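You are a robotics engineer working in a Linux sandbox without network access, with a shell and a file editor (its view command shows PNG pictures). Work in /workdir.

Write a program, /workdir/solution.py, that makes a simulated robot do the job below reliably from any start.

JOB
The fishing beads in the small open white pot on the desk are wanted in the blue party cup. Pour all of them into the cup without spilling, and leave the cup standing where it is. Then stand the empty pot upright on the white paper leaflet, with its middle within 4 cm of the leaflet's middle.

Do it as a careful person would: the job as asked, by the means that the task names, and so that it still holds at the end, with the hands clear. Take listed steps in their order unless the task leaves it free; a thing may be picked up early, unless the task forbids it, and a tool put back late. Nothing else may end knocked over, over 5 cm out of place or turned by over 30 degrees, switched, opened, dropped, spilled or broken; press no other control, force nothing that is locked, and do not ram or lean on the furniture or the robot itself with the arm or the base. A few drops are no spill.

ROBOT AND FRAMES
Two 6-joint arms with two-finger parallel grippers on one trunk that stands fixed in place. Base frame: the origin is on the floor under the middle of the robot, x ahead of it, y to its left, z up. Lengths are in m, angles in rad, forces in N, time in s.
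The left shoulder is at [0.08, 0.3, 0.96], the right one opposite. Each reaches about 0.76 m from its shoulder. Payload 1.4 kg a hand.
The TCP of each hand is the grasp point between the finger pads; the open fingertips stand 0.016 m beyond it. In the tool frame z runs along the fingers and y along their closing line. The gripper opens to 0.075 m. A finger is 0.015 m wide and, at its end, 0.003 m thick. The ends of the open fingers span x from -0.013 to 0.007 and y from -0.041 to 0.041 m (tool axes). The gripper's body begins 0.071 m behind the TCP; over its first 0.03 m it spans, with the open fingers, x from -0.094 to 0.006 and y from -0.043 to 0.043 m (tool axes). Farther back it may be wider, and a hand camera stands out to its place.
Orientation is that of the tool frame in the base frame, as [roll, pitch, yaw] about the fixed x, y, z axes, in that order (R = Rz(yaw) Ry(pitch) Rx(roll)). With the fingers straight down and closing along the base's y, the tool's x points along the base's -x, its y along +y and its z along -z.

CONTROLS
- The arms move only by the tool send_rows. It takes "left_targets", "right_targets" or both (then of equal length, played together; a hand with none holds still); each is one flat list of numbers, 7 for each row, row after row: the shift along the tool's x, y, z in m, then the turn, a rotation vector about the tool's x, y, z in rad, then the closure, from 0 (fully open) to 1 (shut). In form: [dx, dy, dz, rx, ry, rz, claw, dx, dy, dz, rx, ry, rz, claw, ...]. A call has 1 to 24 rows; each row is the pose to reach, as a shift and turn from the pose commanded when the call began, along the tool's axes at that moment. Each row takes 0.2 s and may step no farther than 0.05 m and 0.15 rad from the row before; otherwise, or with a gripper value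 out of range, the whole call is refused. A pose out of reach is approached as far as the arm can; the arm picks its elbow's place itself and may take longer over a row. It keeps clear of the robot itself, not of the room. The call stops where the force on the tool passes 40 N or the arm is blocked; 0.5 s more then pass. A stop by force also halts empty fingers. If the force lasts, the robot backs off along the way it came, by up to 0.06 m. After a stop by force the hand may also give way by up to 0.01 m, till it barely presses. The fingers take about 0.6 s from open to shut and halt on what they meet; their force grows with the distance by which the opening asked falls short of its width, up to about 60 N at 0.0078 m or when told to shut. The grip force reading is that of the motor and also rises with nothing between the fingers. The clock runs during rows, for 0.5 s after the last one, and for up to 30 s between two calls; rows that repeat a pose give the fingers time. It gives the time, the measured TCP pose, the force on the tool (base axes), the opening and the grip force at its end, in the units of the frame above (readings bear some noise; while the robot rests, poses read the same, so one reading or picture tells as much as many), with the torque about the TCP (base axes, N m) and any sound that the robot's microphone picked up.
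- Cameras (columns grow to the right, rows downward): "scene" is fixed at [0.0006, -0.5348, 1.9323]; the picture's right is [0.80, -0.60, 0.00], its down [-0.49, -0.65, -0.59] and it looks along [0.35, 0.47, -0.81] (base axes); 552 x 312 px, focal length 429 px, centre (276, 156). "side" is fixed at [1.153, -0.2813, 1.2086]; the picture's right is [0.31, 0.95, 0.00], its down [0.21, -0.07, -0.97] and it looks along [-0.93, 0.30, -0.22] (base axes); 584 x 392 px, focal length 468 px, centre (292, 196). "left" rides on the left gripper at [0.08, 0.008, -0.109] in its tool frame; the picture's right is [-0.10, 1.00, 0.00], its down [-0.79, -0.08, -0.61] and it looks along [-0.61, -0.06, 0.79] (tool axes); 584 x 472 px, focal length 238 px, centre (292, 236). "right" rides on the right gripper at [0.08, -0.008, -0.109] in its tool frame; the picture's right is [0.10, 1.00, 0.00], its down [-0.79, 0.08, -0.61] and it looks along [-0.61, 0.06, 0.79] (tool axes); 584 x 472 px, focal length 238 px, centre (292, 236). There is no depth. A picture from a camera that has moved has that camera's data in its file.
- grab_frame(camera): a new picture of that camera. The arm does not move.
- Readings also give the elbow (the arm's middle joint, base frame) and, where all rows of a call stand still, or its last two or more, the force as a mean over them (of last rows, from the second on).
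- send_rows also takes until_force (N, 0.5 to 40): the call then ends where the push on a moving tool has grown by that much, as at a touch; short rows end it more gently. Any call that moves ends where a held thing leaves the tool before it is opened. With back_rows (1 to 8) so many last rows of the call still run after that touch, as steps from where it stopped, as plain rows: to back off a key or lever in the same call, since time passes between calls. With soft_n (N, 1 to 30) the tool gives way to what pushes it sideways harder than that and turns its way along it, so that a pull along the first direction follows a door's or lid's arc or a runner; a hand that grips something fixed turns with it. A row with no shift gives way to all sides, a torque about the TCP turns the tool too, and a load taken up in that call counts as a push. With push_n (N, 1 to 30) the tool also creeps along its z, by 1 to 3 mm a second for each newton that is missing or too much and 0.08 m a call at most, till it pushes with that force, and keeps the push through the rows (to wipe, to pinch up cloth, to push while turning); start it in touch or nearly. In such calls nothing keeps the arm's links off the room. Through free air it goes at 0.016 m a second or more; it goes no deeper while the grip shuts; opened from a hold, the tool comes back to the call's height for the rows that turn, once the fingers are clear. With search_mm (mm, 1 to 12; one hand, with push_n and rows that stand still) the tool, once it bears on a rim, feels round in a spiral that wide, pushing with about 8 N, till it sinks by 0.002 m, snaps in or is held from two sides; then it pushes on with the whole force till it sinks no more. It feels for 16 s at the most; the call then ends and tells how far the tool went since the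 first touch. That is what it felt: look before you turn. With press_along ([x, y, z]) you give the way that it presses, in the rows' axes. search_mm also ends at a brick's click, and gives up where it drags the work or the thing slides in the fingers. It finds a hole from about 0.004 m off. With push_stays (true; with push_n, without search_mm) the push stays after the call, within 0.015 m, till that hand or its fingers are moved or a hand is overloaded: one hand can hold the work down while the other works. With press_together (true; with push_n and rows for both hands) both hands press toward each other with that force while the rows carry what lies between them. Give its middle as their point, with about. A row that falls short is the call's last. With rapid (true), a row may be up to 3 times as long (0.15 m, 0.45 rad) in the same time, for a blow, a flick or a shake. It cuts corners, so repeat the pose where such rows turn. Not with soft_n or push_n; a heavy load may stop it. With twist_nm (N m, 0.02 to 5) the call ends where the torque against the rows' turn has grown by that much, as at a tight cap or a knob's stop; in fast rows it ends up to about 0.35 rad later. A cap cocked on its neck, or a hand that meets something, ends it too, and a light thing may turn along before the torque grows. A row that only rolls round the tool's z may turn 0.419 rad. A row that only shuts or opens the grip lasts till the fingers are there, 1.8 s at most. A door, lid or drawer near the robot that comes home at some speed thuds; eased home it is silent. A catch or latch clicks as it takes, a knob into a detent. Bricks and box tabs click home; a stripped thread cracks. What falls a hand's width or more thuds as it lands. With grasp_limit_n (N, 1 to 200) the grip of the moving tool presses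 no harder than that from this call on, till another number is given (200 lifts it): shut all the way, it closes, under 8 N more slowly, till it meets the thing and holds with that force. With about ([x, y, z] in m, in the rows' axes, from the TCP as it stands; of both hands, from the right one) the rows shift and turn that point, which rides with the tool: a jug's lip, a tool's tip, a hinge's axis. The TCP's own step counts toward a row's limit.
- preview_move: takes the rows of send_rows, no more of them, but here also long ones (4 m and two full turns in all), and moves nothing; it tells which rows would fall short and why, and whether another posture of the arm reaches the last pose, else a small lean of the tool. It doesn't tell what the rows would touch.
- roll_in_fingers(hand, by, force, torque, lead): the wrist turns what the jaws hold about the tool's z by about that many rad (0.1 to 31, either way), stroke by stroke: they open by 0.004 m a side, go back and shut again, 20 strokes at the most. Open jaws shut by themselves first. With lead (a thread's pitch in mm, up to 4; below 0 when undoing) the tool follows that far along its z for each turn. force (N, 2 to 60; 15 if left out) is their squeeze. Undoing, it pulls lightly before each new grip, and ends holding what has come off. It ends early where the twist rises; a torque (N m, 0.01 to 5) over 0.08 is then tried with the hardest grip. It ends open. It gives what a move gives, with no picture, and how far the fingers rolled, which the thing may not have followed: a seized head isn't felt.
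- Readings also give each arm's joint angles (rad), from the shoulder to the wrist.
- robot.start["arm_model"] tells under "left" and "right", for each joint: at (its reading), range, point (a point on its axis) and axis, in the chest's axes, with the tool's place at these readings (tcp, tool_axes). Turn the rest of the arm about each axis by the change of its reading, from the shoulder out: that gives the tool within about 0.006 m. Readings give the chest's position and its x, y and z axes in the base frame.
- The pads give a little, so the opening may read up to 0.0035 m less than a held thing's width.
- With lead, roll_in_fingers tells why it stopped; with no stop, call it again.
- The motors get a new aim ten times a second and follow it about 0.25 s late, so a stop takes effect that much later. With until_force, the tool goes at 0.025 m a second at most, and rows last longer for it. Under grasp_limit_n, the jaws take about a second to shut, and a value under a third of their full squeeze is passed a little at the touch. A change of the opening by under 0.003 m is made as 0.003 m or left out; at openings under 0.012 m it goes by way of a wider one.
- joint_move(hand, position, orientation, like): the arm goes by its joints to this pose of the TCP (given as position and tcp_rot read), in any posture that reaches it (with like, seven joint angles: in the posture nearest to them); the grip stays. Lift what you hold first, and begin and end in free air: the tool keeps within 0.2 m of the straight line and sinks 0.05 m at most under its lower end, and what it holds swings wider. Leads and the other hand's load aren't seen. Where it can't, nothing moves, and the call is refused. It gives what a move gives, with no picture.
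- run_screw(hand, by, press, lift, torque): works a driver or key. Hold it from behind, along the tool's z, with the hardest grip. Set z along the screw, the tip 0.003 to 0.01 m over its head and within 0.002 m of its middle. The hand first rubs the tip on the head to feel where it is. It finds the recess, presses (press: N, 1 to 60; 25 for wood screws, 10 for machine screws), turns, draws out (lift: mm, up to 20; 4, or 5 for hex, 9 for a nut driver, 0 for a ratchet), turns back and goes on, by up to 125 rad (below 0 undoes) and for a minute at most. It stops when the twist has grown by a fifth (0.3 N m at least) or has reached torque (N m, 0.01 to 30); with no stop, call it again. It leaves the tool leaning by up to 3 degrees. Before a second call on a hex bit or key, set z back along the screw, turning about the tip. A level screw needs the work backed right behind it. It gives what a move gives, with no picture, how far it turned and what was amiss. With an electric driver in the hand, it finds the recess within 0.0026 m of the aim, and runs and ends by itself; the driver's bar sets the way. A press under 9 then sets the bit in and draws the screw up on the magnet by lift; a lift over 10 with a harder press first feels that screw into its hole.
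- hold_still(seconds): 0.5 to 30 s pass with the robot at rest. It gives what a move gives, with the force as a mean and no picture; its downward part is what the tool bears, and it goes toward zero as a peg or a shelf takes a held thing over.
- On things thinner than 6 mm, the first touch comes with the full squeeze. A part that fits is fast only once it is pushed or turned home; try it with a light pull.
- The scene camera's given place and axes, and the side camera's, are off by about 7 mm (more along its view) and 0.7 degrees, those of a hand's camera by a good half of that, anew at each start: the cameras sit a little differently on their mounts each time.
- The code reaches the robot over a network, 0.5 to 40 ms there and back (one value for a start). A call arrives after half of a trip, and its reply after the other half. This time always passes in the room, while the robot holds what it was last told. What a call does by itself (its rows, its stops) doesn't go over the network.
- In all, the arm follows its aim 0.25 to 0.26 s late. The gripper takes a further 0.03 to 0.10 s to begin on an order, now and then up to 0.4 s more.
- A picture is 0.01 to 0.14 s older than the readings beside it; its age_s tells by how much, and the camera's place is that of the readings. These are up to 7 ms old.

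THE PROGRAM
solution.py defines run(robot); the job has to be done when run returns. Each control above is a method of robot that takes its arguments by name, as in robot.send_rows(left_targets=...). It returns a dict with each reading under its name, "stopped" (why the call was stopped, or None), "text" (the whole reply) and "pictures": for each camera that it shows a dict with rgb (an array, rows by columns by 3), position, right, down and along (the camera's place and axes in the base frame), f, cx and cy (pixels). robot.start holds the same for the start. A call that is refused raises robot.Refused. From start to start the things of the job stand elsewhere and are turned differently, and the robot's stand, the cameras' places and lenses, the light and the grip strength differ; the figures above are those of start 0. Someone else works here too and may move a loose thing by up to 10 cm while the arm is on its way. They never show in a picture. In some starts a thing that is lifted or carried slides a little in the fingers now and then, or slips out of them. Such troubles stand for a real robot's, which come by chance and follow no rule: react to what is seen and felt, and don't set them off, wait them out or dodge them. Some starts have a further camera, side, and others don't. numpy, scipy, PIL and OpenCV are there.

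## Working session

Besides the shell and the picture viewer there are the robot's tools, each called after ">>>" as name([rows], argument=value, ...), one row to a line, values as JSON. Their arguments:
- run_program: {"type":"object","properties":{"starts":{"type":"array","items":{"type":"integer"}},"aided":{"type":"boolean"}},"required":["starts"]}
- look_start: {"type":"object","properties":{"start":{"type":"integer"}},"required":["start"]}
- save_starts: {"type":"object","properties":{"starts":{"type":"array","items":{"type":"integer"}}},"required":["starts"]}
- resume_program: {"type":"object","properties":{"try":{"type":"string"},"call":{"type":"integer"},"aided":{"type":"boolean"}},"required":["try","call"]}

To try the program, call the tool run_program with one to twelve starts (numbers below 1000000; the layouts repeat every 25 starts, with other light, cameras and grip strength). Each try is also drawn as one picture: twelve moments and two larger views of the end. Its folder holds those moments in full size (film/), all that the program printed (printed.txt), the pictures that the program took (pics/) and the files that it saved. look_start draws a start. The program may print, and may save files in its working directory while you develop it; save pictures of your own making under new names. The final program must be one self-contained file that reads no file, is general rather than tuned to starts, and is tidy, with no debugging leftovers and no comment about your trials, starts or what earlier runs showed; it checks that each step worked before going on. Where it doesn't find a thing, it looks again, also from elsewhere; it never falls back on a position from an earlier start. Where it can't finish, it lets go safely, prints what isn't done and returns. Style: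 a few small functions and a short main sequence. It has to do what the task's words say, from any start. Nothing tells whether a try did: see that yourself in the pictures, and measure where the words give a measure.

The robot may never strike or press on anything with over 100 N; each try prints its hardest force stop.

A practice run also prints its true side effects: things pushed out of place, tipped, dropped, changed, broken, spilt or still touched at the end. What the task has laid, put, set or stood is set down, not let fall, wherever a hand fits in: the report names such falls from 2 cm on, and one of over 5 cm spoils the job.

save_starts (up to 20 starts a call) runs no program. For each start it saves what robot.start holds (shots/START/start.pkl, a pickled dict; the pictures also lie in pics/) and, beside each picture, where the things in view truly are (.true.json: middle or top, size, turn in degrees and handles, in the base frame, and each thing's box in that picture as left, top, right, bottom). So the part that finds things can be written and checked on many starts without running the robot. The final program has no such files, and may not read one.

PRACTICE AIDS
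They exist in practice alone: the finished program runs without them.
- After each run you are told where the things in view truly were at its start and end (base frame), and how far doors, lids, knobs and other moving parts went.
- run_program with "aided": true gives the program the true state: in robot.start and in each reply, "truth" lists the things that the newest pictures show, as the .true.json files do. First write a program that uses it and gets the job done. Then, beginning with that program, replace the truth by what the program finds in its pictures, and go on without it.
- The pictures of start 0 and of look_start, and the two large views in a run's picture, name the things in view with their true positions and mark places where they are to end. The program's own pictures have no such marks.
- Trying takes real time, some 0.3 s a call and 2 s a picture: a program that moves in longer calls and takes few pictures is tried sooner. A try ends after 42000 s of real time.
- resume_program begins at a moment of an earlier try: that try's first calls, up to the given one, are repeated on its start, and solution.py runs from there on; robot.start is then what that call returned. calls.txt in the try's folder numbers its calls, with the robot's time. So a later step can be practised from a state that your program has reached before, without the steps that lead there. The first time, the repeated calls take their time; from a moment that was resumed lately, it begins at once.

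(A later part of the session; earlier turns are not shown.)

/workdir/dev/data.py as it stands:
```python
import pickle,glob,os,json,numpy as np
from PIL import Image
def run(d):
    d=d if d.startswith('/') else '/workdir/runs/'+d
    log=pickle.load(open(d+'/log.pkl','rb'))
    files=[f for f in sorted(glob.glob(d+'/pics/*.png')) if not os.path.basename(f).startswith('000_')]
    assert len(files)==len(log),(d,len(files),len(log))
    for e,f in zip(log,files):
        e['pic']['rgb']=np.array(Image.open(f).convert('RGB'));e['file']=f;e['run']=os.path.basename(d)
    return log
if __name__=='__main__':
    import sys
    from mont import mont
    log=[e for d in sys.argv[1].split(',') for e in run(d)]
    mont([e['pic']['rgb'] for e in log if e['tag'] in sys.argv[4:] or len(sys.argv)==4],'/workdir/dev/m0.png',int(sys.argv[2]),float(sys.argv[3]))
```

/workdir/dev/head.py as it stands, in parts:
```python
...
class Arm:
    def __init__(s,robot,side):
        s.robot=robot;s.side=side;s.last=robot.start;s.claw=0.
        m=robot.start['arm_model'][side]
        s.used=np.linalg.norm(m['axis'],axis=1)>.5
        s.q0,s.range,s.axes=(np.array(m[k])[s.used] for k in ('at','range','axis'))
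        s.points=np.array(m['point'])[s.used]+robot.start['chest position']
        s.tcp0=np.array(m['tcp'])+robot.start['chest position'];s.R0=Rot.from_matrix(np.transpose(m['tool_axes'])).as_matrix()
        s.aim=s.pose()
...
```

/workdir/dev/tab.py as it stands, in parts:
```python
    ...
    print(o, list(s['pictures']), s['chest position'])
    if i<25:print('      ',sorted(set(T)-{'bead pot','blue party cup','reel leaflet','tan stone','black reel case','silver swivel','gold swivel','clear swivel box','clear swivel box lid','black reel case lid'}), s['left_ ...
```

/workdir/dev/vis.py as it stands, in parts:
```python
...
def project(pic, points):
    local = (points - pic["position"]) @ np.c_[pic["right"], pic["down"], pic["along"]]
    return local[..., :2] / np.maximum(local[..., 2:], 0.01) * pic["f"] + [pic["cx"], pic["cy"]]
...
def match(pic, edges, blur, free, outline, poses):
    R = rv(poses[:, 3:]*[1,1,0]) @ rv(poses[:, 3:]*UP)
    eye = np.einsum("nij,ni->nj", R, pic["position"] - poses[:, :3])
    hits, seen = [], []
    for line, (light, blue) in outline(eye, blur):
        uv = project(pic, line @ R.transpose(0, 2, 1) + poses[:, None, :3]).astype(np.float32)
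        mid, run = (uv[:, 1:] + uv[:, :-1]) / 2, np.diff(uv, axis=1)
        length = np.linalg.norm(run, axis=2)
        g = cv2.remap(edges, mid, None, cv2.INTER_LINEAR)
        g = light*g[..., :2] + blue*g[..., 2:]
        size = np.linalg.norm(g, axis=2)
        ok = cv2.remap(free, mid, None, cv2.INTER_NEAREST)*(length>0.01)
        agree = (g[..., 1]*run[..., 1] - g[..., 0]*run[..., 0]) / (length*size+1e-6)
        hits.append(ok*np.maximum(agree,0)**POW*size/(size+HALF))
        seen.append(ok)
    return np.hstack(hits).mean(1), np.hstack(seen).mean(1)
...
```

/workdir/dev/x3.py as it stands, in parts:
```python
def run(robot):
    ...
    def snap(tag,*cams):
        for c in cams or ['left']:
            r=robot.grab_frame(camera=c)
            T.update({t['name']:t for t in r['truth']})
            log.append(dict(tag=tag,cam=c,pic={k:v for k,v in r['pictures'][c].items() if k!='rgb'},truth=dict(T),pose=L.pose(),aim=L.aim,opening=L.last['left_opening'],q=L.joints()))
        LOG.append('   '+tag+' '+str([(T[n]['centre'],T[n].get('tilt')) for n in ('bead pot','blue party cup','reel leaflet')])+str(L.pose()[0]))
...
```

```bash
cd /workdir/dev; cat > main.py <<'E'
"""Pour the beads from the white pot into the blue cup, then stand the pot on the leaflet.

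The left hand holds the pot from the side with its fingers slanting down, so that its camera
looks into the pot and past it. Things are found by matching their outlines to the picture.
Poses are those of the hand frame: the tool frame, turned so that z is the held pot's axis.
"""
from collections import namedtuple

import cv2
import numpy as np
from scipy.optimize import least_squares, minimize
from scipy.spatial.transform import Rotation

DEG = np.pi / 180
UP = np.array([0.0, 0.0, 1.0])
DESK_Z, CRUISE_Z = 0.76, 0.97
POT_R, POT_H, CUP_R, CUP_H = 0.028, 0.06, 0.0505, 0.118
GRIP_DEPTH, GRIP_FORCE = 0.026, 20
HAND = Rotation.from_euler("xy", [180, -40], degrees=True).as_matrix()
HAND_CORNERS = np.array([[-0.03, 0.067], [-0.03, -0.067], [-0.12, 0.05], [-0.12, -0.05]])
SIDEWAYS = np.array([0.3, 1.0, 1.2, 0.9, 0.9, 1.6])
LOOKOUTS = [(0.48, 0.10), (0.48, 0.25), (0.48, 0.35), (0.42, -0.02), (0.38, 0.18), (0.56, 0.18)]
RNG = np.random.default_rng(0)


class Trouble(Exception):
    """A step did not work."""


def turned(rotvec):
    return Rotation.from_rotvec(rotvec).as_matrix()


def level_distance(a, b):
    return np.linalg.norm((a - b)[..., :2], axis=-1)


# ---- Finding things. An outline is a list of (line, how much lighter and bluer its inside is).

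def ring(radius, height=0.0, angles=np.linspace(0, 2 * np.pi, 41)):
    return np.stack(np.broadcast_arrays(radius * np.cos(angles), radius * np.sin(angles), height), -1)


def pot_outline(eye, blur):
    """Both flanks of the thin bright rim."""
    flank = blur * np.linalg.norm(eye, axis=1, keepdims=True)
    return [(ring(POT_R - 0.0008 + flank), (50, 0)), (ring(POT_R - 0.0008 - flank), (-50, 0))]


def cup_outline(eye, blur):
    """The white rim, its inner edge on the near side, and the tapering blue wall."""
    height = np.interp(np.arange(21), [0, 7, 13, 20], [-0.025, -0.116, -0.116, -0.025])
    side = np.interp(np.arange(21), [7, 13], [-1, 1])
    facing = np.arctan2(eye[:, 1:2], eye[:, :1])
    width = np.arccos(np.clip((0.048 + 0.133 * eye[:, 2:]) / np.hypot(eye[:, :1], eye[:, 1:2]), 0, 1))
    return [(ring(CUP_R, -0.002), (30, 0)),
            (ring(CUP_R - 0.0044, 0, facing + np.linspace(-2, 2, 21)), (-30, 0)),
            (ring(0.048 + 0.133 * height, height, facing + width * side), (0, 16))]


def leaflet_outline(eye, blur):
    """The sheet's border and its dark emblem."""
    border = np.c_[np.interp(np.arange(65) / 16, range(5), [1, 1, -1, -1, 1]) * 0.0575,
                   np.interp(np.arange(65) / 16, range(5), [-1, 1, 1, -1, -1]) * 0.1, np.zeros(65)]
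    return [(border, (30, 30)), (ring(1) * [0.0095, 0.012, 0] + [0.004, 0.0575, 0], (-16, 0))]


Thing = namedtuple("Thing", "name outline height blurs yaw_spread")
POT = Thing("pot", pot_outline, POT_H, (2, 1.2), 0)
CUP = Thing("cup", cup_outline, CUP_H, (4, 1.5), 0)
LEAFLET = Thing("leaflet", leaflet_outline, 0, (4, 1.5), 3)


def project(pic, points):
    local = (points - pic["position"]) @ np.c_[pic["right"], pic["down"], pic["along"]]
    return local[..., :2] / np.maximum(local[..., 2:], 0.01) * pic["f"] + [pic["cx"], pic["cy"]]


def edge_map(pic, blur):
    """Gradients of lightness and of blueness, without those of the held pot."""
    log = cv2.GaussianBlur(np.log(pic["rgb"].astype(np.float32) + 15), (0, 0), blur)
    channels = log.min(2), log[..., 2] - log[..., :2].mean(2)
    edges = blur * np.dstack([slope for channel in channels for slope in np.gradient(channel)])
    edges[pic["held"]] = 0
    return edges


def match(pic, edges, blur, thing, poses):
    """For each pose (place, lean, yaw), the share of the outline that lies on fitting edges."""
    R = turned(poses[:, 3:] * [1, 1, 0]) @ turned(poses[:, 3:] * UP)
    eye = np.einsum("nij,ni->nj", R, pic["position"] - poses[:, :3])
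    hits, shown = [], []
    for line, (lighter, bluer) in thing.outline(eye, blur / pic["f"]):
        pixels = project(pic, line @ R.transpose(0, 2, 1) + poses[:, None, :3]).astype(np.float32)
        middle, course = (pixels[:, 1:] + pixels[:, :-1]) / 2, np.diff(pixels, axis=1)
        slope = cv2.remap(edges, middle, None, cv2.INTER_LINEAR)
        slope = lighter * slope[..., :2] + bluer * slope[..., 2:]
        strength, length = np.linalg.norm(slope, axis=2), np.linalg.norm(course, axis=2)
        inward = (slope[..., 1] * course[..., 1] - slope[..., 0] * course[..., 0]) / (strength * length + 1e-6)
        hits.append(np.maximum(inward, 0) ** 6 * strength / (strength + 1))
        shown.append((strength > 0) & (length > 0.01))
    return np.hstack(hits).mean(1) / np.hstack(shown).mean(1).clip(0.75)


def fit(pic, thing, guess, spread):
    """The middle of the thing's top, sought within about spread of guess; None if not seen."""
    def score(poses):
        return match(pic, edges, blur, thing, poses) - 0.004 * (((poses - centre) / (scale + 1e-9)) ** 2).sum(1)

    centre, scale = np.r_[guess, 0, 0, 0], np.array([spread, spread, 0.02, 0.05, 0.05, thing.yaw_spread])
    step = np.minimum(scale, [0.004, 0.004, 0.004, 0.03, 0.03, 0.05])
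    poses = centre + scale * RNG.normal(size=(int(min(30000, 400000 * spread)), 6))
    for blur in thing.blurs:
        edges = edge_map(pic, blur)
        poses = poses[np.argsort(-score(poses))[:200]]
        scores = score(poses)
        for size in np.geomspace(0.5, 0.1, 30) * blur:
            trials = poses + size * step * RNG.normal(size=poses.shape)
            gain = score(trials) - scores
            poses[gain > 0], scores = trials[gain > 0], scores + gain.clip(0)
    start = poses[scores.argmax()]
    best = minimize(lambda x: -score((start + step * x)[None])[0], np.zeros(6), method="Nelder-Mead",
                    options=dict(initial_simplex=np.eye(7, 6) / 2, xatol=0.03))
    return (start + step * best.x)[:3] if -best.fun > 0.45 else None


def disc(pic, centre, radius):
    """The pixels covered by a level disc."""
    mask = np.zeros(pic["rgb"].shape[:2], np.uint8)
    return cv2.fillConvexPoly(mask, project(pic, centre + ring(radius)).round().astype(np.int32), 1) > 0


def has_beads(pic):
    """Whether anything brown shows inside the held pot."""
    inside = cv2.erode(pic["held"].astype(np.uint8), np.ones((23, 23), np.uint8)) > 0
    red, green, blue = np.log(cv2.blur(pic["rgb"].astype(np.float32), (3, 3))[inside] + 10).T
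    brown = red - (green + blue) / 2
    return (brown > np.percentile(brown, 10) + 0.3).sum() > 6


# ---- Moving the arm.

class Arm:
    """The left arm, with what is known of the pot in its hand and of the cup."""

    def __init__(self, robot):
        self.robot, self.reading, self.closure = robot, robot.start, 0.0
        self.rim = self.taken_from = self.cup = None
        model, chest = robot.start["arm_model"]["left"], np.array(robot.start["chest position"])
        self.used = np.linalg.norm(model["axis"], axis=1) > 0.5
        self.at, self.range, self.axes, points = (
            np.array(model[key])[self.used] for key in ("at", "range", "axis", "point"))
        self.points = points + chest
        self.start = model["tcp"] + chest, Rotation.from_matrix(np.transpose(model["tool_axes"]) @ HAND).as_matrix()

    def pose(self):
        tool = Rotation.from_euler("xyz", self.reading["left_tcp_rot"]).as_matrix()
        return np.array(self.reading["left_position"]), tool @ HAND

    def joints(self):
        return np.array(self.reading["left_joint angles"])[self.used]

    def pose_at(self, joints):
        p, R = self.start
        for point, turn in zip(self.points[::-1], turned(self.axes * (joints - self.at)[:, None])[::-1]):
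            p, R = point + turn @ (p - point), turn @ R
        return p, R

    def solve(self, miss, near):
        """The joint angles that make miss(p, R) least, clear of their limits and a straight elbow."""
        def cost(q):
            cramped = np.maximum(0, 0.35 - np.minimum(q - low, high - q))
            return np.r_[miss(*self.pose_at(q)), 0.01 * cramped, 0.002 * (q - near), 0.0015 * (q[4] - 1.3)]

        low, high = self.range.T + [[0.07], [-0.07]]
        low[2] = 0.3
        return least_squares(cost, np.clip(near, low + 1e-3, high - 1e-3), bounds=(low, high), xtol=1e-4).x

    def send(self, poses):
        """Rows count from the measured pose, so each call also makes up for the joints' lag."""
        p0, R0 = self.pose()
        rows = [np.r_[HAND @ R0.T @ (p - p0), HAND @ Rotation.from_matrix(R0.T @ R).as_rotvec(), self.closure]
                for p, R in poses]
        self.reading = self.robot.send_rows(left_targets=np.ravel(rows).tolist(), grasp_limit_n=GRIP_FORCE)
        if self.reading["stopped"]:
            raise Trouble(self.reading["stopped"])

    def move(self, goal, within=0.03, pace=0.08):
        """Go to these joint angles, at pace rad a row, until the hand is within reach of its aim."""
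        for _ in range(4):
            rows = np.clip(np.ceil(np.linalg.norm(goal - self.joints()) / pace), 1, 24)
            self.send([self.pose_at(q) for q in np.linspace(self.joints(), goal, int(rows) + 1)[1:]])
            if np.linalg.norm(self.pose()[0] - self.pose_at(goal)[0]) < within:
                return

    def shift(self, by):
        p, R = self.pose()
        self.send([(p + part * by, R) for part in np.linspace(0, 1, 3 + int(np.linalg.norm(by) / 0.015))[1:]])

    def grip(self, closure):
        self.closure = closure
        self.send([self.pose()])


def upright(arm, place):
    """Joint angles for the hand at this place, with the pot upright and the cup at a distance."""
    def miss(p, R):
        corners = p + HAND_CORNERS @ R.T[:2]
        crowding = [] if arm.cup is None else np.maximum(0, CUP_R + 0.035 - level_distance(corners, arm.cup))
        return np.r_[p - place, 0.3 * (R[:, 2] - UP), 0.2 * np.array(crowding)]

    return arm.solve(miss, SIDEWAYS)


def tilted(arm, tilt, extra_gap=0.0):
    """Joint angles for the pot tilted by so many degrees, with its lip over the cup's middle."""
    def miss(p, R):
        axis = R[:, 2]
        outward = axis * [1, 1, 0] / (np.hypot(*axis[:2]) + 1e-6)
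        error = p + R @ arm.rim + behind * outward - arm.cup - above * UP
        low_side = np.arctan2(-R[2, 1], -R[2, 0])
        return np.r_[error * [pull, pull, 1], 0.3 * (np.arccos(axis[2]) - angle),
                     0.006 * np.sin(angle) * (low_side + 55 * DEG)]

    angle = tilt * DEG
    gap = np.interp(tilt, [0, 45, 60, 75, 90, 110, 130], [0.13, 0.11, 0.067, 0.04, 0.025, 0.022, 0.028])
    above = gap + extra_gap + POT_R * np.sin(angle)
    behind = np.interp(tilt, [0, 40, 100, 130], [0, 0.013, 0.013, 0.004]) + POT_R * np.cos(angle)
    pull = np.interp(tilt, [0, 45, 65], [0.03, 0.06, 1])
    return arm.solve(miss, arm.joints())


def travel(arm, place, within=0.03):
    """Take the upright hand to a place; unless it is already over it, by way of the cruising height."""
    here = arm.pose()[0]
    if level_distance(here, place) > 0.03:
        for stop in (here, place):
            if max(here[2], stop[2]) < CRUISE_Z - 0.02 or stop[2] < CRUISE_Z - 0.02:
                arm.move(upright(arm, np.r_[stop[:2], CRUISE_Z]))
    arm.move(upright(arm, place), within)


# ---- Looking.

def look(arm):
    """Take a picture. If the pot is held, measure where its rim is in the hand and mark it."""
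    pic = dict(arm.robot.grab_frame(camera="left")["pictures"]["left"])
    pic["held"] = np.zeros(pic["rgb"].shape[:2], bool)
    if arm.rim is not None:
        p, R = arm.pose()
        from_hand = dict(pic, position=(pic["position"] - p) @ R, **{k: pic[k] @ R for k in ("right", "down", "along")})
        rim = fit(from_hand, POT, arm.rim, 0.01)
        if rim is None:
            raise Trouble("the pot no longer sits in the hand")
        arm.rim, pic["held"] = rim, disc(from_hand, rim, POT_R + 0.003)
    return pic


def search(arm, thing, lookouts):
    """Look from one place after another until the thing is seen."""
    for x, y in lookouts:
        if np.linalg.norm(arm.pose()[0] - [x, y, CRUISE_Z]) > 0.03:
            travel(arm, np.array([x, y, CRUISE_Z]))
        below = arm.pose()[0] + 0.1 * arm.pose()[1][:, 0]
        found = fit(look(arm), thing, np.r_[below[:2], DESK_Z + thing.height], 0.12)
        if found is not None:
            return found
    raise Trouble(f"the {thing.name} is not to be seen")


# ---- The steps.

def close_in(arm, pot):
    """Lower the open fingers round the pot, looking anew after every move."""
    stages = [(0.1, 0.025), (0.04, 0.006), (0.005, 0.006), (-GRIP_DEPTH, 0.005)]
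    for _ in range(14):
        height, tolerance = stages[0]
        travel(arm, pot + height * UP, tolerance)
        seen = fit(look(arm), POT, pot, 0.015)
        if seen is None or level_distance(seen, pot) > 0.035:
            raise Trouble("the pot is not where it was")
        pot = seen
        if np.linalg.norm(pot + height * UP - arm.pose()[0]) < tolerance:
            stages.pop(0)
        if not stages:
            return pot
    raise Trouble("the fingers can't be brought round the pot")


def check_grip(arm):
    pic = look(arm)
    if arm.rim[2] < GRIP_DEPTH / 2:
        raise Trouble("the pot has slid in the fingers")
    return pic


def pick_up(arm):
    arm.cup = search(arm, CUP, LOOKOUTS)
    arm.taken_from = close_in(arm, search(arm, POT, LOOKOUTS))
    arm.rim = GRIP_DEPTH * UP
    arm.grip(1.0)
    for height in (arm.taken_from[2] + 0.01, CRUISE_Z):
        if not holding(arm):
            raise Trouble("the pot is not between the fingers")
        travel(arm, np.r_[arm.taken_from[:2], height], 0.015)
        check_grip(arm)


def holding(arm):
    return arm.closure > 0 and arm.reading["left_opening"] > POT_R * 1.5


def aim_at_cup(arm):
    """Bring the pot down to the cup, short of the tilt at which the beads run."""
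    for tilt in (45, 58, 68, 76):
        for _ in range(3):
            arm.move(tilted(arm, tilt), 0.008, 0.06)
            was, seen = arm.cup, fit(check_grip(arm), CUP, arm.cup, 0.05)
            if seen is None:
                raise Trouble("the cup is not where it was")
            arm.cup = seen
            if level_distance(seen, was) < 0.015:
                break


def pour(arm):
    try:
        arm.move(tilted(arm, 25))
        aim_at_cup(arm)
        for tilt in range(80, 129, 4):
            arm.move(tilted(arm, tilt), 0.007, 0.03)
        for _ in range(4):
            if not has_beads(look(arm)):
                return
            for tilt in (120, 135):
                arm.move(tilted(arm, tilt), 0.007)
        raise Trouble("beads are left in the pot")
    finally:
        for tilt in (115, 95, 75, 50, 25):
            if arm.pose()[1][2, 2] < np.cos(tilt * DEG):
                arm.move(tilted(arm, tilt, 0.025))


def set_down(arm, rim_place):
    """Lower the pot until the desk stops it, ease off, let go and draw the hand back."""
    place = rim_place - arm.pose_at(upright(arm, rim_place))[1] @ arm.rim
    travel(arm, place + 0.04 * UP, 0.01)
    travel(arm, place + 0.015 * UP, 0.01)
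    heights = [arm.pose()[0][2]]
    while len(heights) < 13:
        arm.shift(-0.005 * UP)
        heights.append(arm.pose()[0][2])
        if len(heights) > 3 and heights[-4] - heights[-1] < 0.003 and heights[-1] < place[2] + 0.01:
            break
    arm.shift((0.005 * (len(heights) - 1) - (heights[0] - heights[-1])) * UP)
    release(arm)


def release(arm):
    arm.rim = None
    arm.grip(0.0)
    arm.shift(0.05 * UP - 0.04 * arm.pose()[1][:, 0])


def stand_on_leaflet(arm):
    leaflet = search(arm, LEAFLET, LOOKOUTS[1:] + LOOKOUTS[:1])
    lookout = arm.pose()[0]
    set_down(arm, np.r_[leaflet[:2], arm.taken_from[2]])
    leaflet = search(arm, LEAFLET, [lookout[:2]] + LOOKOUTS)
    pot = fit(look(arm), POT, leaflet + POT_H * UP, 0.03)
    if pot is None or level_distance(pot, leaflet) > 0.03:
        raise Trouble("the pot does not stand in the middle of the leaflet")


def let_go(arm):
    """Put a held pot back where it was taken from, and leave the hand open and clear."""
    try:
        if holding(arm):
            set_down(arm, arm.taken_from)
    except (Trouble, arm.robot.Refused) as why:
        print("While putting the pot back:", why)
    if arm.closure:
        release(arm)


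def run(robot):
    arm = Arm(robot)
    steps = [(pour, "pour the beads into the cup"), (stand_on_leaflet, "stand the pot on the leaflet")]
    for _ in range(6):
        try:
            pick_up(arm)
            while steps:
                steps[0][0](arm)
                steps.pop(0)
            print("Done.")
            return
        except (Trouble, robot.Refused) as why:
            print("Starting over:", why)
            let_go(arm)
    print("Not done:", "; ".join(words for _, words in steps))
E
cat > e10.py <<'E'
import data,glob,time,sys,pickle,numpy as np,main as M,vis,kin
from multiprocessing import Pool
assert np.allclose(M.HAND,vis.GRIP),(M.HAND,vis.GRIP)
last=[0]
_min=M.minimize
def mini(*a,**k):
    r=_min(*a,**k);last[0]=-r.fun;return r
M.minimize=mini
class R: pass
def one(d):
    out=[]
    for e in data.run(d):
        if e['cam']!='left':continue
        t=e['tag'];held=t in('grip','lift0','lift','back','over','mid','low','down') or t.startswith('tau')
        arm=R();arm.robot=R();arm.robot.grab_frame=lambda camera:{'pictures':{'left':e['pic']}};arm.pose=lambda:(e['pose'][0],e['pose'][1]@M.HAND)
        arm.rim=np.array([0,0,.026]) if held else None
        try: pic=M.look(arm)
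        except M.Trouble: out.append((t,'held',d,None,last[0]));continue
        if held:
            out.append((t,'held',d,arm.rim*0,last[0]))
            out.append((t,'beads',d,np.zeros(3),float(M.has_beads(pic))))
        below=arm.pose()[0]+.1*arm.pose()[1][:,0]
        for th,n,tags,loc,sp in((M.POT,'bead pot',('lookA','lookB','end'),('h0.15','h0.075','h0.035','h-0.002'),.015),(M.CUP,'blue party cup',('lookA','lookB'),('tau45','tau62','tau74'),.05),(M.LEAFLET,'reel leaflet',('lookA','lookB','over','end'),(),0)):
            c=np.array(e['truth'][n]['centre'])+[0,0,th.height/2]
            for rep in range(2):
                if t in tags: f=M.fit(pic,th,np.r_[below[:2],.76+th.height],.12)
                elif t in loc: f=M.fit(pic,th,c+M.RNG.normal(size=3)*.008,sp)
                else: continue
                out.append((t,th.name,d,None if f is None else (f-c)*1000,last[0]))
    return out
t0=time.time()
r=sum(Pool(2).map(one,sorted(glob.glob('/workdir/runs/00[67]*'))),[])
keys=sorted(set((b,a) for a,b,*_ in r))
for n,t in keys:
    v=[x for x in r if x[0]==t and x[1]==n];ok=[x for x in v if x[3] is not None]
    print(n,t,len(ok),'/',len(v),'q %.2f-%.2f'%(min([x[4] for x in ok] or [0]),max([x[4] for x in ok] or [0])),'maxerr',np.abs([x[3] for x in ok]).max(0).round() if ok else '', 'miss',[(x[2][-2:],round(x[4],2)) for x in v if x[3] is None])
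print(time.time()-t0)
E
OMP_NUM_THREADS=1 python3 e10.py
```

```text
beads back 11 / 11 q 0.00-0.00 maxerr [0. 0. 0.] miss []
beads down 11 / 11 q 0.00-0.00 maxerr [0. 0. 0.] miss []
beads grip 11 / 11 q 1.00-1.00 maxerr [0. 0. 0.] miss []
beads lift 11 / 11 q 1.00-1.00 maxerr [0. 0. 0.] miss []
beads lift0 11 / 11 q 1.00-1.00 maxerr [0. 0. 0.] miss []
beads low 11 / 11 q 0.00-0.00 maxerr [0. 0. 0.] miss []
beads mid 11 / 11 q 0.00-0.00 maxerr [0. 0. 0.] miss []
beads over 11 / 11 q 0.00-0.00 maxerr [0. 0. 0.] miss []
beads tau110 11 / 11 q 1.00-1.00 maxerr [0. 0. 0.] miss []
beads tau125 11 / 11 q 0.00-0.00 maxerr [0. 0. 0.] miss []
beads tau45 11 / 11 q 1.00-1.00 maxerr [0. 0. 0.] miss []
beads tau62 11 / 11 q 1.00-1.00 maxerr [0. 0. 0.] miss []
beads tau74 11 / 11 q 1.00-1.00 maxerr [0. 0. 0.] miss []
beads tau86 11 / 11 q 1.00-1.00 maxerr [0. 0. 0.] miss []
beads tau98 11 / 11 q 1.00-1.00 maxerr [0. 0. 0.] miss []
cup lookA 12 / 22 q 0.48-0.70 maxerr [ 9. 15. 32.] miss [('14', np.float64(0.21)), ('14', np.float64(0.21)), ('22', np.float64(0.19)), ('22', np.float64(0.19)), ('t3', np.float64(0.27)), ('t3', np.float64(0.27)), ('t1', np.float64(0.42)), ('t1', np.float64(0.42)), ('11', np.float64(0.4)), ('11', np.float64(0.39))]
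cup lookB 22 / 22 q 0.64-0.74 maxerr [11. 12. 25.] miss []
cup tau45 22 / 22 q 0.62-0.82 maxerr [10. 20. 24.] miss []
cup tau62 22 / 22 q 0.51-0.78 maxerr [ 9. 21. 28.] miss []
cup tau74 18 / 22 q 0.45-0.71 maxerr [ 9.  8. 19.] miss [('14', np.float64(0.44)), ('14', np.float64(0.45)), ('10', np.float64(0.42)), ('10', np.float64(0.41))]
held back 11 / 11 q 0.70-0.86 maxerr [0. 0. 0.] miss []
held down 11 / 11 q 0.46-0.74 maxerr [0. 0. 0.] miss []
held grip 11 / 11 q 0.75-0.84 maxerr [0. 0. 0.] miss []
held lift 11 / 11 q 0.68-0.80 maxerr [0. 0. 0.] miss []
held lift0 11 / 11 q 0.73-0.82 maxerr [0. 0. 0.] miss []
held low 11 / 11 q 0.46-0.74 maxerr [0. 0. 0.] miss []
held mid 11 / 11 q 0.54-0.75 maxerr [0. 0. 0.] miss []
held over 11 / 11 q 0.63-0.78 maxerr [0. 0. 0.] miss []
held tau110 11 / 11 q 0.51-0.77 maxerr [0. 0. 0.] miss []
held tau125 11 / 11 q 0.55-0.81 maxerr [0. 0. 0.] miss []
held tau45 11 / 11 q 0.73-0.87 maxerr [0. 0. 0.] miss []
held tau62 11 / 11 q 0.74-0.87 maxerr [0. 0. 0.] miss []
held tau74 11 / 11 q 0.77-0.87 maxerr [0. 0. 0.] miss []
held tau86 11 / 11 q 0.66-0.89 maxerr [0. 0. 0.] miss []
held tau98 11 / 11 q 0.61-0.87 maxerr [0. 0. 0.] miss []
leaflet end 22 / 22 q 0.63-0.73 maxerr [13.  9. 13.] miss []
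leaflet lookA 22 / 22 q 0.65-0.72 maxerr [13. 12. 14.] miss []
leaflet lookB 12 / 22 q 0.49-0.68 maxerr [12. 10.  9.] miss [('14', np.float64(0.4)), ('14', np.float64(0.4)), ('22', np.float64(0.4)), ('22', np.float64(0.4)), ('11', np.float64(0.44)), ('11', np.float64(0.44)), ('t5', np.float64(0.31)), ('t5', np.float64(0.31)), ('t6', np.float64(0.32)), ('t6', np.float64(0.33))]
leaflet over 16 / 22 q 0.66-0.73 maxerr [12. 12. 13.] miss [('14', np.float64(0.36)), ('14', np.float64(0.36)), ('22', np.float64(0.32)), ('22', np.float64(0.34)), ('t3', np.float64(0.32)), ('t3', np.float64(0.3))]
pot end 22 / 22 q 0.53-0.64 maxerr [10.  7. 13.] miss []
pot h-0.002 22 / 22 q 0.75-0.84 maxerr [10. 16.  8.] miss []
pot h0.035 22 / 22 q 0.57-0.79 maxerr [ 8. 18.  8.] miss []
pot h0.075 22 / 22 q 0.70-0.82 maxerr [ 7. 18.  9.] miss []
pot h0.15 22 / 22 q 0.68-0.82 maxerr [10. 19. 10.] miss []
pot lookA 18 / 22 q 0.53-0.62 maxerr [12. 13. 14.] miss [('14', np.float64(0.28)), ('14', np.float64(0.28)), ('22', np.float64(0.29)), ('22', np.float64(0.29))]
pot lookB 22 / 22 q 0.59-0.69 maxerr [11.  9. 15.] miss []
140.56075239181519
```

```bash
cd /workdir/dev; python3 - <<'E'
s=open('main.py').read()
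s=s.replace('''"name outline height blurs yaw_spread")''','''"name outline height blurs yaw_spread least_match")''')
s=s.replace("(2, 1.2), 0)","(2, 1.2), 0, 0.38)").replace("CUP_H, (4, 1.5), 0)","CUP_H, (4, 1.5), 0, 0.36)").replace("(4, 1.5), 3)","(4, 1.5), 3, 0.5)").replace("-best.fun > 0.45","-best.fun > thing.least_match")
open('main.py','w').write(s)
E
cat > shim.py <<'E'


# ======== dev shim
import time as _t
_L=[];_S={'truth':{},'n':0}
_I=lambda v,k=1000:'['+' '.join('%d'%round(x*k) for x in np.ravel(v))+']'
_min,_fit,_send,_run,_look,_tilted=minimize,fit,Arm.send,run,look,tilted
def minimize(*a,**k):
    r=_min(*a,**k);_S['q']=-r.fun;return r
def fit(pic,thing,guess,spread):
    r=_fit(pic,thing,guess,spread)
    n={'pot':'bead pot','cup':'blue party cup','leaflet':'reel leaflet'}[thing.name];t=_S['truth'].get(n)
    e='' if r is None or t is None or guess[2]<.3 else 'err'+_I(r-t['centre']-thing.height/2*UP)
    _L.append(f"    pic{_S['n']} fit {thing.name} {None if r is None else _I(r)} q{_S['q']:.2f} {e}")
    return r
def tilted(arm,tilt,extra_gap=0.):
    _L.append(f'  tilt {tilt}');return _tilted(arm,tilt,extra_gap)
def _snd(s,poses):
    try:_send(s,poses)
    finally:
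        r=s.reading;p,R=s.pose();_S['truth'].update({t['name']:t for t in r.get('truth') or []})
        _L.append(f"  send{len(poses)} t{r['clock']:.0f} at{_I(p)} e{_I(p-poses[-1][0])} r{_I(Rotation.from_matrix(R@poses[-1][1].T).as_rotvec(),57.3)} tau{np.degrees(np.arccos(R[2,2])):.0f} q{_I(s.joints(),100)} F{_I(r['left_contact_force'],1)} o{r['left_opening']*1000:.0f} {r['stopped'] or ''} "+' '.join(l for l in r['text'].split('\n') if l and not l.startswith(('left','right','chest','clock','truth')))[:300])
Arm.send=_snd
class _Robot:
    def __init__(s,r): s.r=r
    def __getattr__(s,k): return getattr(s.r,k)
    def grab_frame(s,camera):
        r=s.r.grab_frame(camera=camera);_S['n']+=1
        T=_S['truth'];T.update({t['name']:t for t in r.get('truth') or []})
        if T:_L.append('    true '+' '.join(n.split()[-1]+_I(T[n]['centre'])+str(T[n].get('tilt')) for n in('bead pot','blue party cup','reel leaflet') if n in T))
        return r
def _trace(f):
    def g(*a,**k):
        _L.append('## '+f.__name__)
        try: return f(*a,**k)
        except Trouble as e: _L.append(f'!! {f.__name__}: {e}');raise
    return g
pick_up,close_in,pour,set_down,stand_on_leaflet,let_go=map(_trace,(pick_up,close_in,pour,set_down,stand_on_leaflet,let_go))
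def run(robot):
    try:
        _run(_Robot(robot))
        r=robot.grab_frame(camera='scene')
    finally: open('log.txt','w').write('\n'.join(_L)+'\n')
E
cat main.py shim.py > ../solution.py
cat > /tmp/b.py <<'E'
import sys; sys.path.insert(0,'/workdir/dev')
import data,glob,numpy as np,main as M,cv2
class R: pass
for d in sorted(glob.glob('/workdir/runs/00[67]*')):
    o=d[-11:]
    for e in data.run(d):
        if e['tag'] not in('tau110','tau125','back'):continue
        arm=R();arm.robot=R();arm.robot.grab_frame=lambda camera:{'pictures':{'left':e['pic']}};arm.pose=lambda:(e['pose'][0],e['pose'][1]@M.HAND);arm.rim=np.array([0,0,.026])
        pic=M.look(arm)
        inside = cv2.erode(pic["held"].astype(np.uint8), np.ones((23, 23), np.uint8)) > 0
        red, green, blue = np.log(cv2.blur(pic["rgb"].astype(np.float32), (3, 3))[inside] + 10).T
        b = red - (green + blue) / 2;b=np.sort(b-np.percentile(b,10))
        o+=f" | {e['tag']} 7th {b[-7]:.2f} medbead {np.median(b[b>.2]) if (b>.2).any() else 0:.2f} n{len(b)}"
    print(o)
E
python3 /tmp/b.py
```

```text
006_start14 | tau110 7th 1.10 medbead 0.61 n11025 | tau125 7th 0.09 medbead 0.00 n10878 | back 7th 0.05 medbead 0.00 n10758
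006_start22 | tau110 7th 0.82 medbead 0.55 n7754 | tau125 7th 0.09 medbead 0.00 n7628 | back 7th 0.05 medbead 0.00 n7754
/006_start3 | tau110 7th 0.98 medbead 0.58 n10554 | tau125 7th 0.07 medbead 0.00 n10435 | back 7th 0.04 medbead 0.00 n10575
/007_start1 | tau110 7th 0.97 medbead 0.56 n8039 | tau125 7th 0.06 medbead 0.00 n7897 | back 7th 0.04 medbead 0.00 n7807
007_start10 | tau110 7th 0.84 medbead 0.60 n11245 | tau125 7th 0.05 medbead 0.00 n11148 | back 7th 0.03 medbead 0.00 n11276
007_start11 | tau110 7th 0.91 medbead 0.56 n4979 | tau125 7th 0.09 medbead 0.00 n4778 | back 7th 0.03 medbead 0.00 n4744
007_start15 | tau110 7th 0.96 medbead 0.59 n9811 | tau125 7th 0.08 medbead 0.00 n9524 | back 7th 0.04 medbead 0.00 n9631
007_start21 | tau110 7th 0.97 medbead 0.59 n9499 | tau125 7th 0.08 medbead 0.00 n9435 | back 7th 0.04 medbead 0.00 n9388
/007_start5 | tau110 7th 0.91 medbead 0.58 n8009 | tau125 7th 0.06 medbead 0.00 n8833 | back 7th 0.04 medbead 0.00 n8890
/007_start6 | tau110 7th 0.94 medbead 0.60 n9540 | tau125 7th 0.08 medbead 0.00 n9448 | back 7th 0.05 medbead 0.00 n9433
/007_start9 | tau110 7th 0.99 medbead 0.60 n8002 | tau125 7th 0.09 medbead 0.00 n7737 | back 7th 0.04 medbead 0.00 n7664
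```

>>> run_program(starts=[100,114], aided=true)

```text
start 100: the program ran to its end; ended at 169 s after 137 calls; force stops 0; side effects: none; picture: runs/008_start100/film.png
truly, at the start (base frame, m): bead pot middle [0.439, 0.021, 0.79], turned 78.0 degrees; blue party cup middle [0.585, 0.007, 0.822], turned 126.0 degrees; reel leaflet middle [0.541, 0.152, 0.761], turned -45.0 degrees; humidity dial middle [0.359, 0.503, 0.798], turned to 0.0 degrees (shut 0.0, open 180.0); silver swivel middle [0.67, 0.211, 0.813], turned -66.0 degrees; silver swivel middle [0.688, 0.225, 0.813], turned -65.0 degrees; clear swivel box lid middle [0.704, 0.217, 0.827], turned to -0.0 degrees (shut 0.0, open 110.0); clear swivel box middle [0.707, 0.22, 0.816], turned -51.0 degrees; black reel case lid middle [0.703, 0.205, 0.805], turned to -0.0 degrees (shut 0.0, open 110.0); black reel case middle [0.705, 0.207, 0.781], turned -41.0 degrees; tan stone middle [0.639, -0.082, 0.778], turned -25.0 degrees; control key middle [0.684, -0.112, 0.783], slid to -0.0 (shut 0.0, open 0.003); alt key middle [0.709, -0.136, 0.783], slid to -0.0 (shut 0.0, open 0.003); left shift key middle [0.701, -0.097, 0.783], slid to -0.0 (shut 0.0, open 0.003); z key middle [0.723, -0.119, 0.783], slid to -0.0 (shut 0.0, open 0.003); x key middle [0.736, -0.133, 0.783], slid to -0.0 (shut 0.0, open 0.003)
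truly, at the end (base frame, m): bead pot middle [0.539, 0.14, 0.791], turned 92.0 degrees; blue party cup middle [0.585, 0.007, 0.822], turned 126.0 degrees; reel leaflet middle [0.541, 0.152, 0.761], turned -45.0 degrees; silver swivel middle [0.67, 0.211, 0.813], turned -66.0 degrees; silver swivel middle [0.688, 0.225, 0.813], turned -65.0 degrees; clear swivel box lid middle [0.704, 0.217, 0.827], turned to -0.0 degrees (shut 0.0, open 110.0); gold swivel middle [0.693, 0.182, 0.813], turned -46.0 degrees; silver swivel middle [0.706, 0.242, 0.812], turned -42.0 degrees; clear swivel box middle [0.707, 0.22, 0.816], turned -51.0 degrees; black reel case lid middle [0.703, 0.205, 0.805], turned to -0.0 degrees (shut 0.0, open 110.0); gold swivel middle [0.713, 0.197, 0.813], turned -50.0 degrees; silver swivel middle [0.719, 0.255, 0.812], turned -49.0 degrees; gold swivel middle [0.728, 0.212, 0.813], turned -54.0 degrees; black reel case middle [0.705, 0.207, 0.781], turned -41.0 degrees; gold swivel middle [0.746, 0.224, 0.812], turned -57.0 degrees; humidity dial middle [0.359, 0.503, 0.798], turned to 0.0 degrees (shut 0.0, open 180.0)
truly, parts that move: humidity dial turns from 0 (shut) to 180 (open) degrees: 0 at the start, 0 to 0 on the way, 0 at the end; clear swivel box lid turns from 0 (shut) to 110 (open) degrees: -0 at the start, -0 to -0 on the way, -0 at the end; black reel case lid turns from 0 (shut) to 110 (open) degrees: -0 at the start, -0 to -0 on the way, -0 at the end; control key slides from 0 (shut) to 3 (open) mm: -0 at the start, -0 to -0 on the way, -0 at the end; alt key slides from 0 (shut) to 3 (open) mm: -0 at the start, -0 to -0 on the way, -0 at the end; left shift key slides from 0 (shut) to 3 (open) mm: -0 at the start, -0 to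 -0 on the way, -0 at the end; z key slides from 0 (shut) to 3 (open) mm: -0 at the start, -0 to -0 on the way, -0 at the end; x key slides from 0 (shut) to 3 (open) mm: -0 at the start, -0 to -0 on the way, -0 at the end
Starting over: the pot has slid in the fingers
Starting over: the cup is not where it was
Done.

start 114: the program ran to its end; ended at 99 s after 73 calls; force stops 0; side effects: none; picture: runs/008_start114/film.png
truly, at the start (base frame, m): bead pot middle [0.455, -0.05, 0.79], turned -169.0 degrees; blue party cup middle [0.629, -0.021, 0.822], turned -45.0 degrees; reel leaflet middle [0.541, 0.081, 0.761], turned -45.0 degrees; humidity dial middle [0.359, 0.433, 0.798], turned to 0.0 degrees (shut 0.0, open 180.0); tan stone middle [0.639, -0.152, 0.778], turned -25.0 degrees; silver swivel middle [0.67, 0.14, 0.813], turned -66.0 degrees; control key middle [0.684, -0.182, 0.783], slid to -0.0 (shut 0.0, open 0.003); silver swivel middle [0.688, 0.154, 0.813], turned -65.0 degrees; alt key middle [0.709, -0.207, 0.783], slid to -0.0 (shut 0.0, open 0.003); silver swivel middle [0.706, 0.171, 0.812], turned -42.0 degrees; left shift key middle [0.701, -0.168, 0.783], slid to -0.0 (shut 0.0, open 0.003); clear swivel box lid middle [0.704, 0.146, 0.827], turned to -0.0 degrees (shut 0.0, open 110.0); silver swivel middle [0.719, 0.184, 0.812], turned -49.0 degrees; clear swivel box middle [0.707, 0.149, 0.816], turned -51.0 degrees; black reel case lid middle [0.703, 0.134, 0.805], turned to -0.0 degrees (shut 0.0, open 110.0); z key middle [0.723, -0.19, 0.783], slid to -0.0 (shut 0.0, open 0.003)
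truly, at the end (base frame, m): bead pot middle [0.553, 0.097, 0.791], turned -167.0 degrees; blue party cup middle [0.629, -0.021, 0.822], turned -45.0 degrees; reel leaflet middle [0.541, 0.081, 0.761], turned -45.0 degrees; silver swivel middle [0.67, 0.14, 0.813], turned -66.0 degrees; silver swivel middle [0.688, 0.154, 0.813], turned -65.0 degrees; clear swivel box lid middle [0.704, 0.146, 0.827], turned to -0.0 degrees (shut 0.0, open 110.0); silver swivel middle [0.706, 0.171, 0.812], turned -42.0 degrees; humidity dial middle [0.359, 0.433, 0.798], turned to 0.0 degrees (shut 0.0, open 180.0); silver swivel middle [0.719, 0.184, 0.812], turned -49.0 degrees; clear swivel box middle [0.707, 0.149, 0.816], turned -51.0 degrees; gold swivel middle [0.693, 0.111, 0.813], turned -46.0 degrees; black reel case lid middle [0.703, 0.134, 0.805], turned to -0.0 degrees (shut 0.0, open 110.0); gold swivel middle [0.713, 0.127, 0.813], turned -50.0 degrees; tan stone middle [0.639, -0.152, 0.778], turned -25.0 degrees; gold swivel middle [0.728, 0.142, 0.813], turned -54.0 degrees; black reel case middle [0.705, 0.137, 0.781], turned -41.0 degrees
truly, parts that move: humidity dial turns from 0 (shut) to 180 (open) degrees: 0 at the start, 0 to 0 on the way, 0 at the end; control key slides from 0 (shut) to 3 (open) mm: -0 at the start, -0 to -0 on the way, -0 at the end; alt key slides from 0 (shut) to 3 (open) mm: -0 at the start, -0 to -0 on the way, -0 at the end; left shift key slides from 0 (shut) to 3 (open) mm: -0 at the start, -0 to -0 on the way, -0 at the end; clear swivel box lid turns from 0 (shut) to 110 (open) degrees: -0 at the start, -0 to -0 on the way, -0 at the end; black reel case lid turns from 0 (shut) to 110 (open) degrees: -0 at the start, -0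 to -0 on the way, -0 at the end; z key slides from 0 (shut) to 3 (open) mm: -0 at the start, -0 to -0 on the way, -0 at the end; caps key slides from 0 (shut) to 3 (open) mm: -0 at the start, -0 to -0 on the way, -0 at the end
Done.
```

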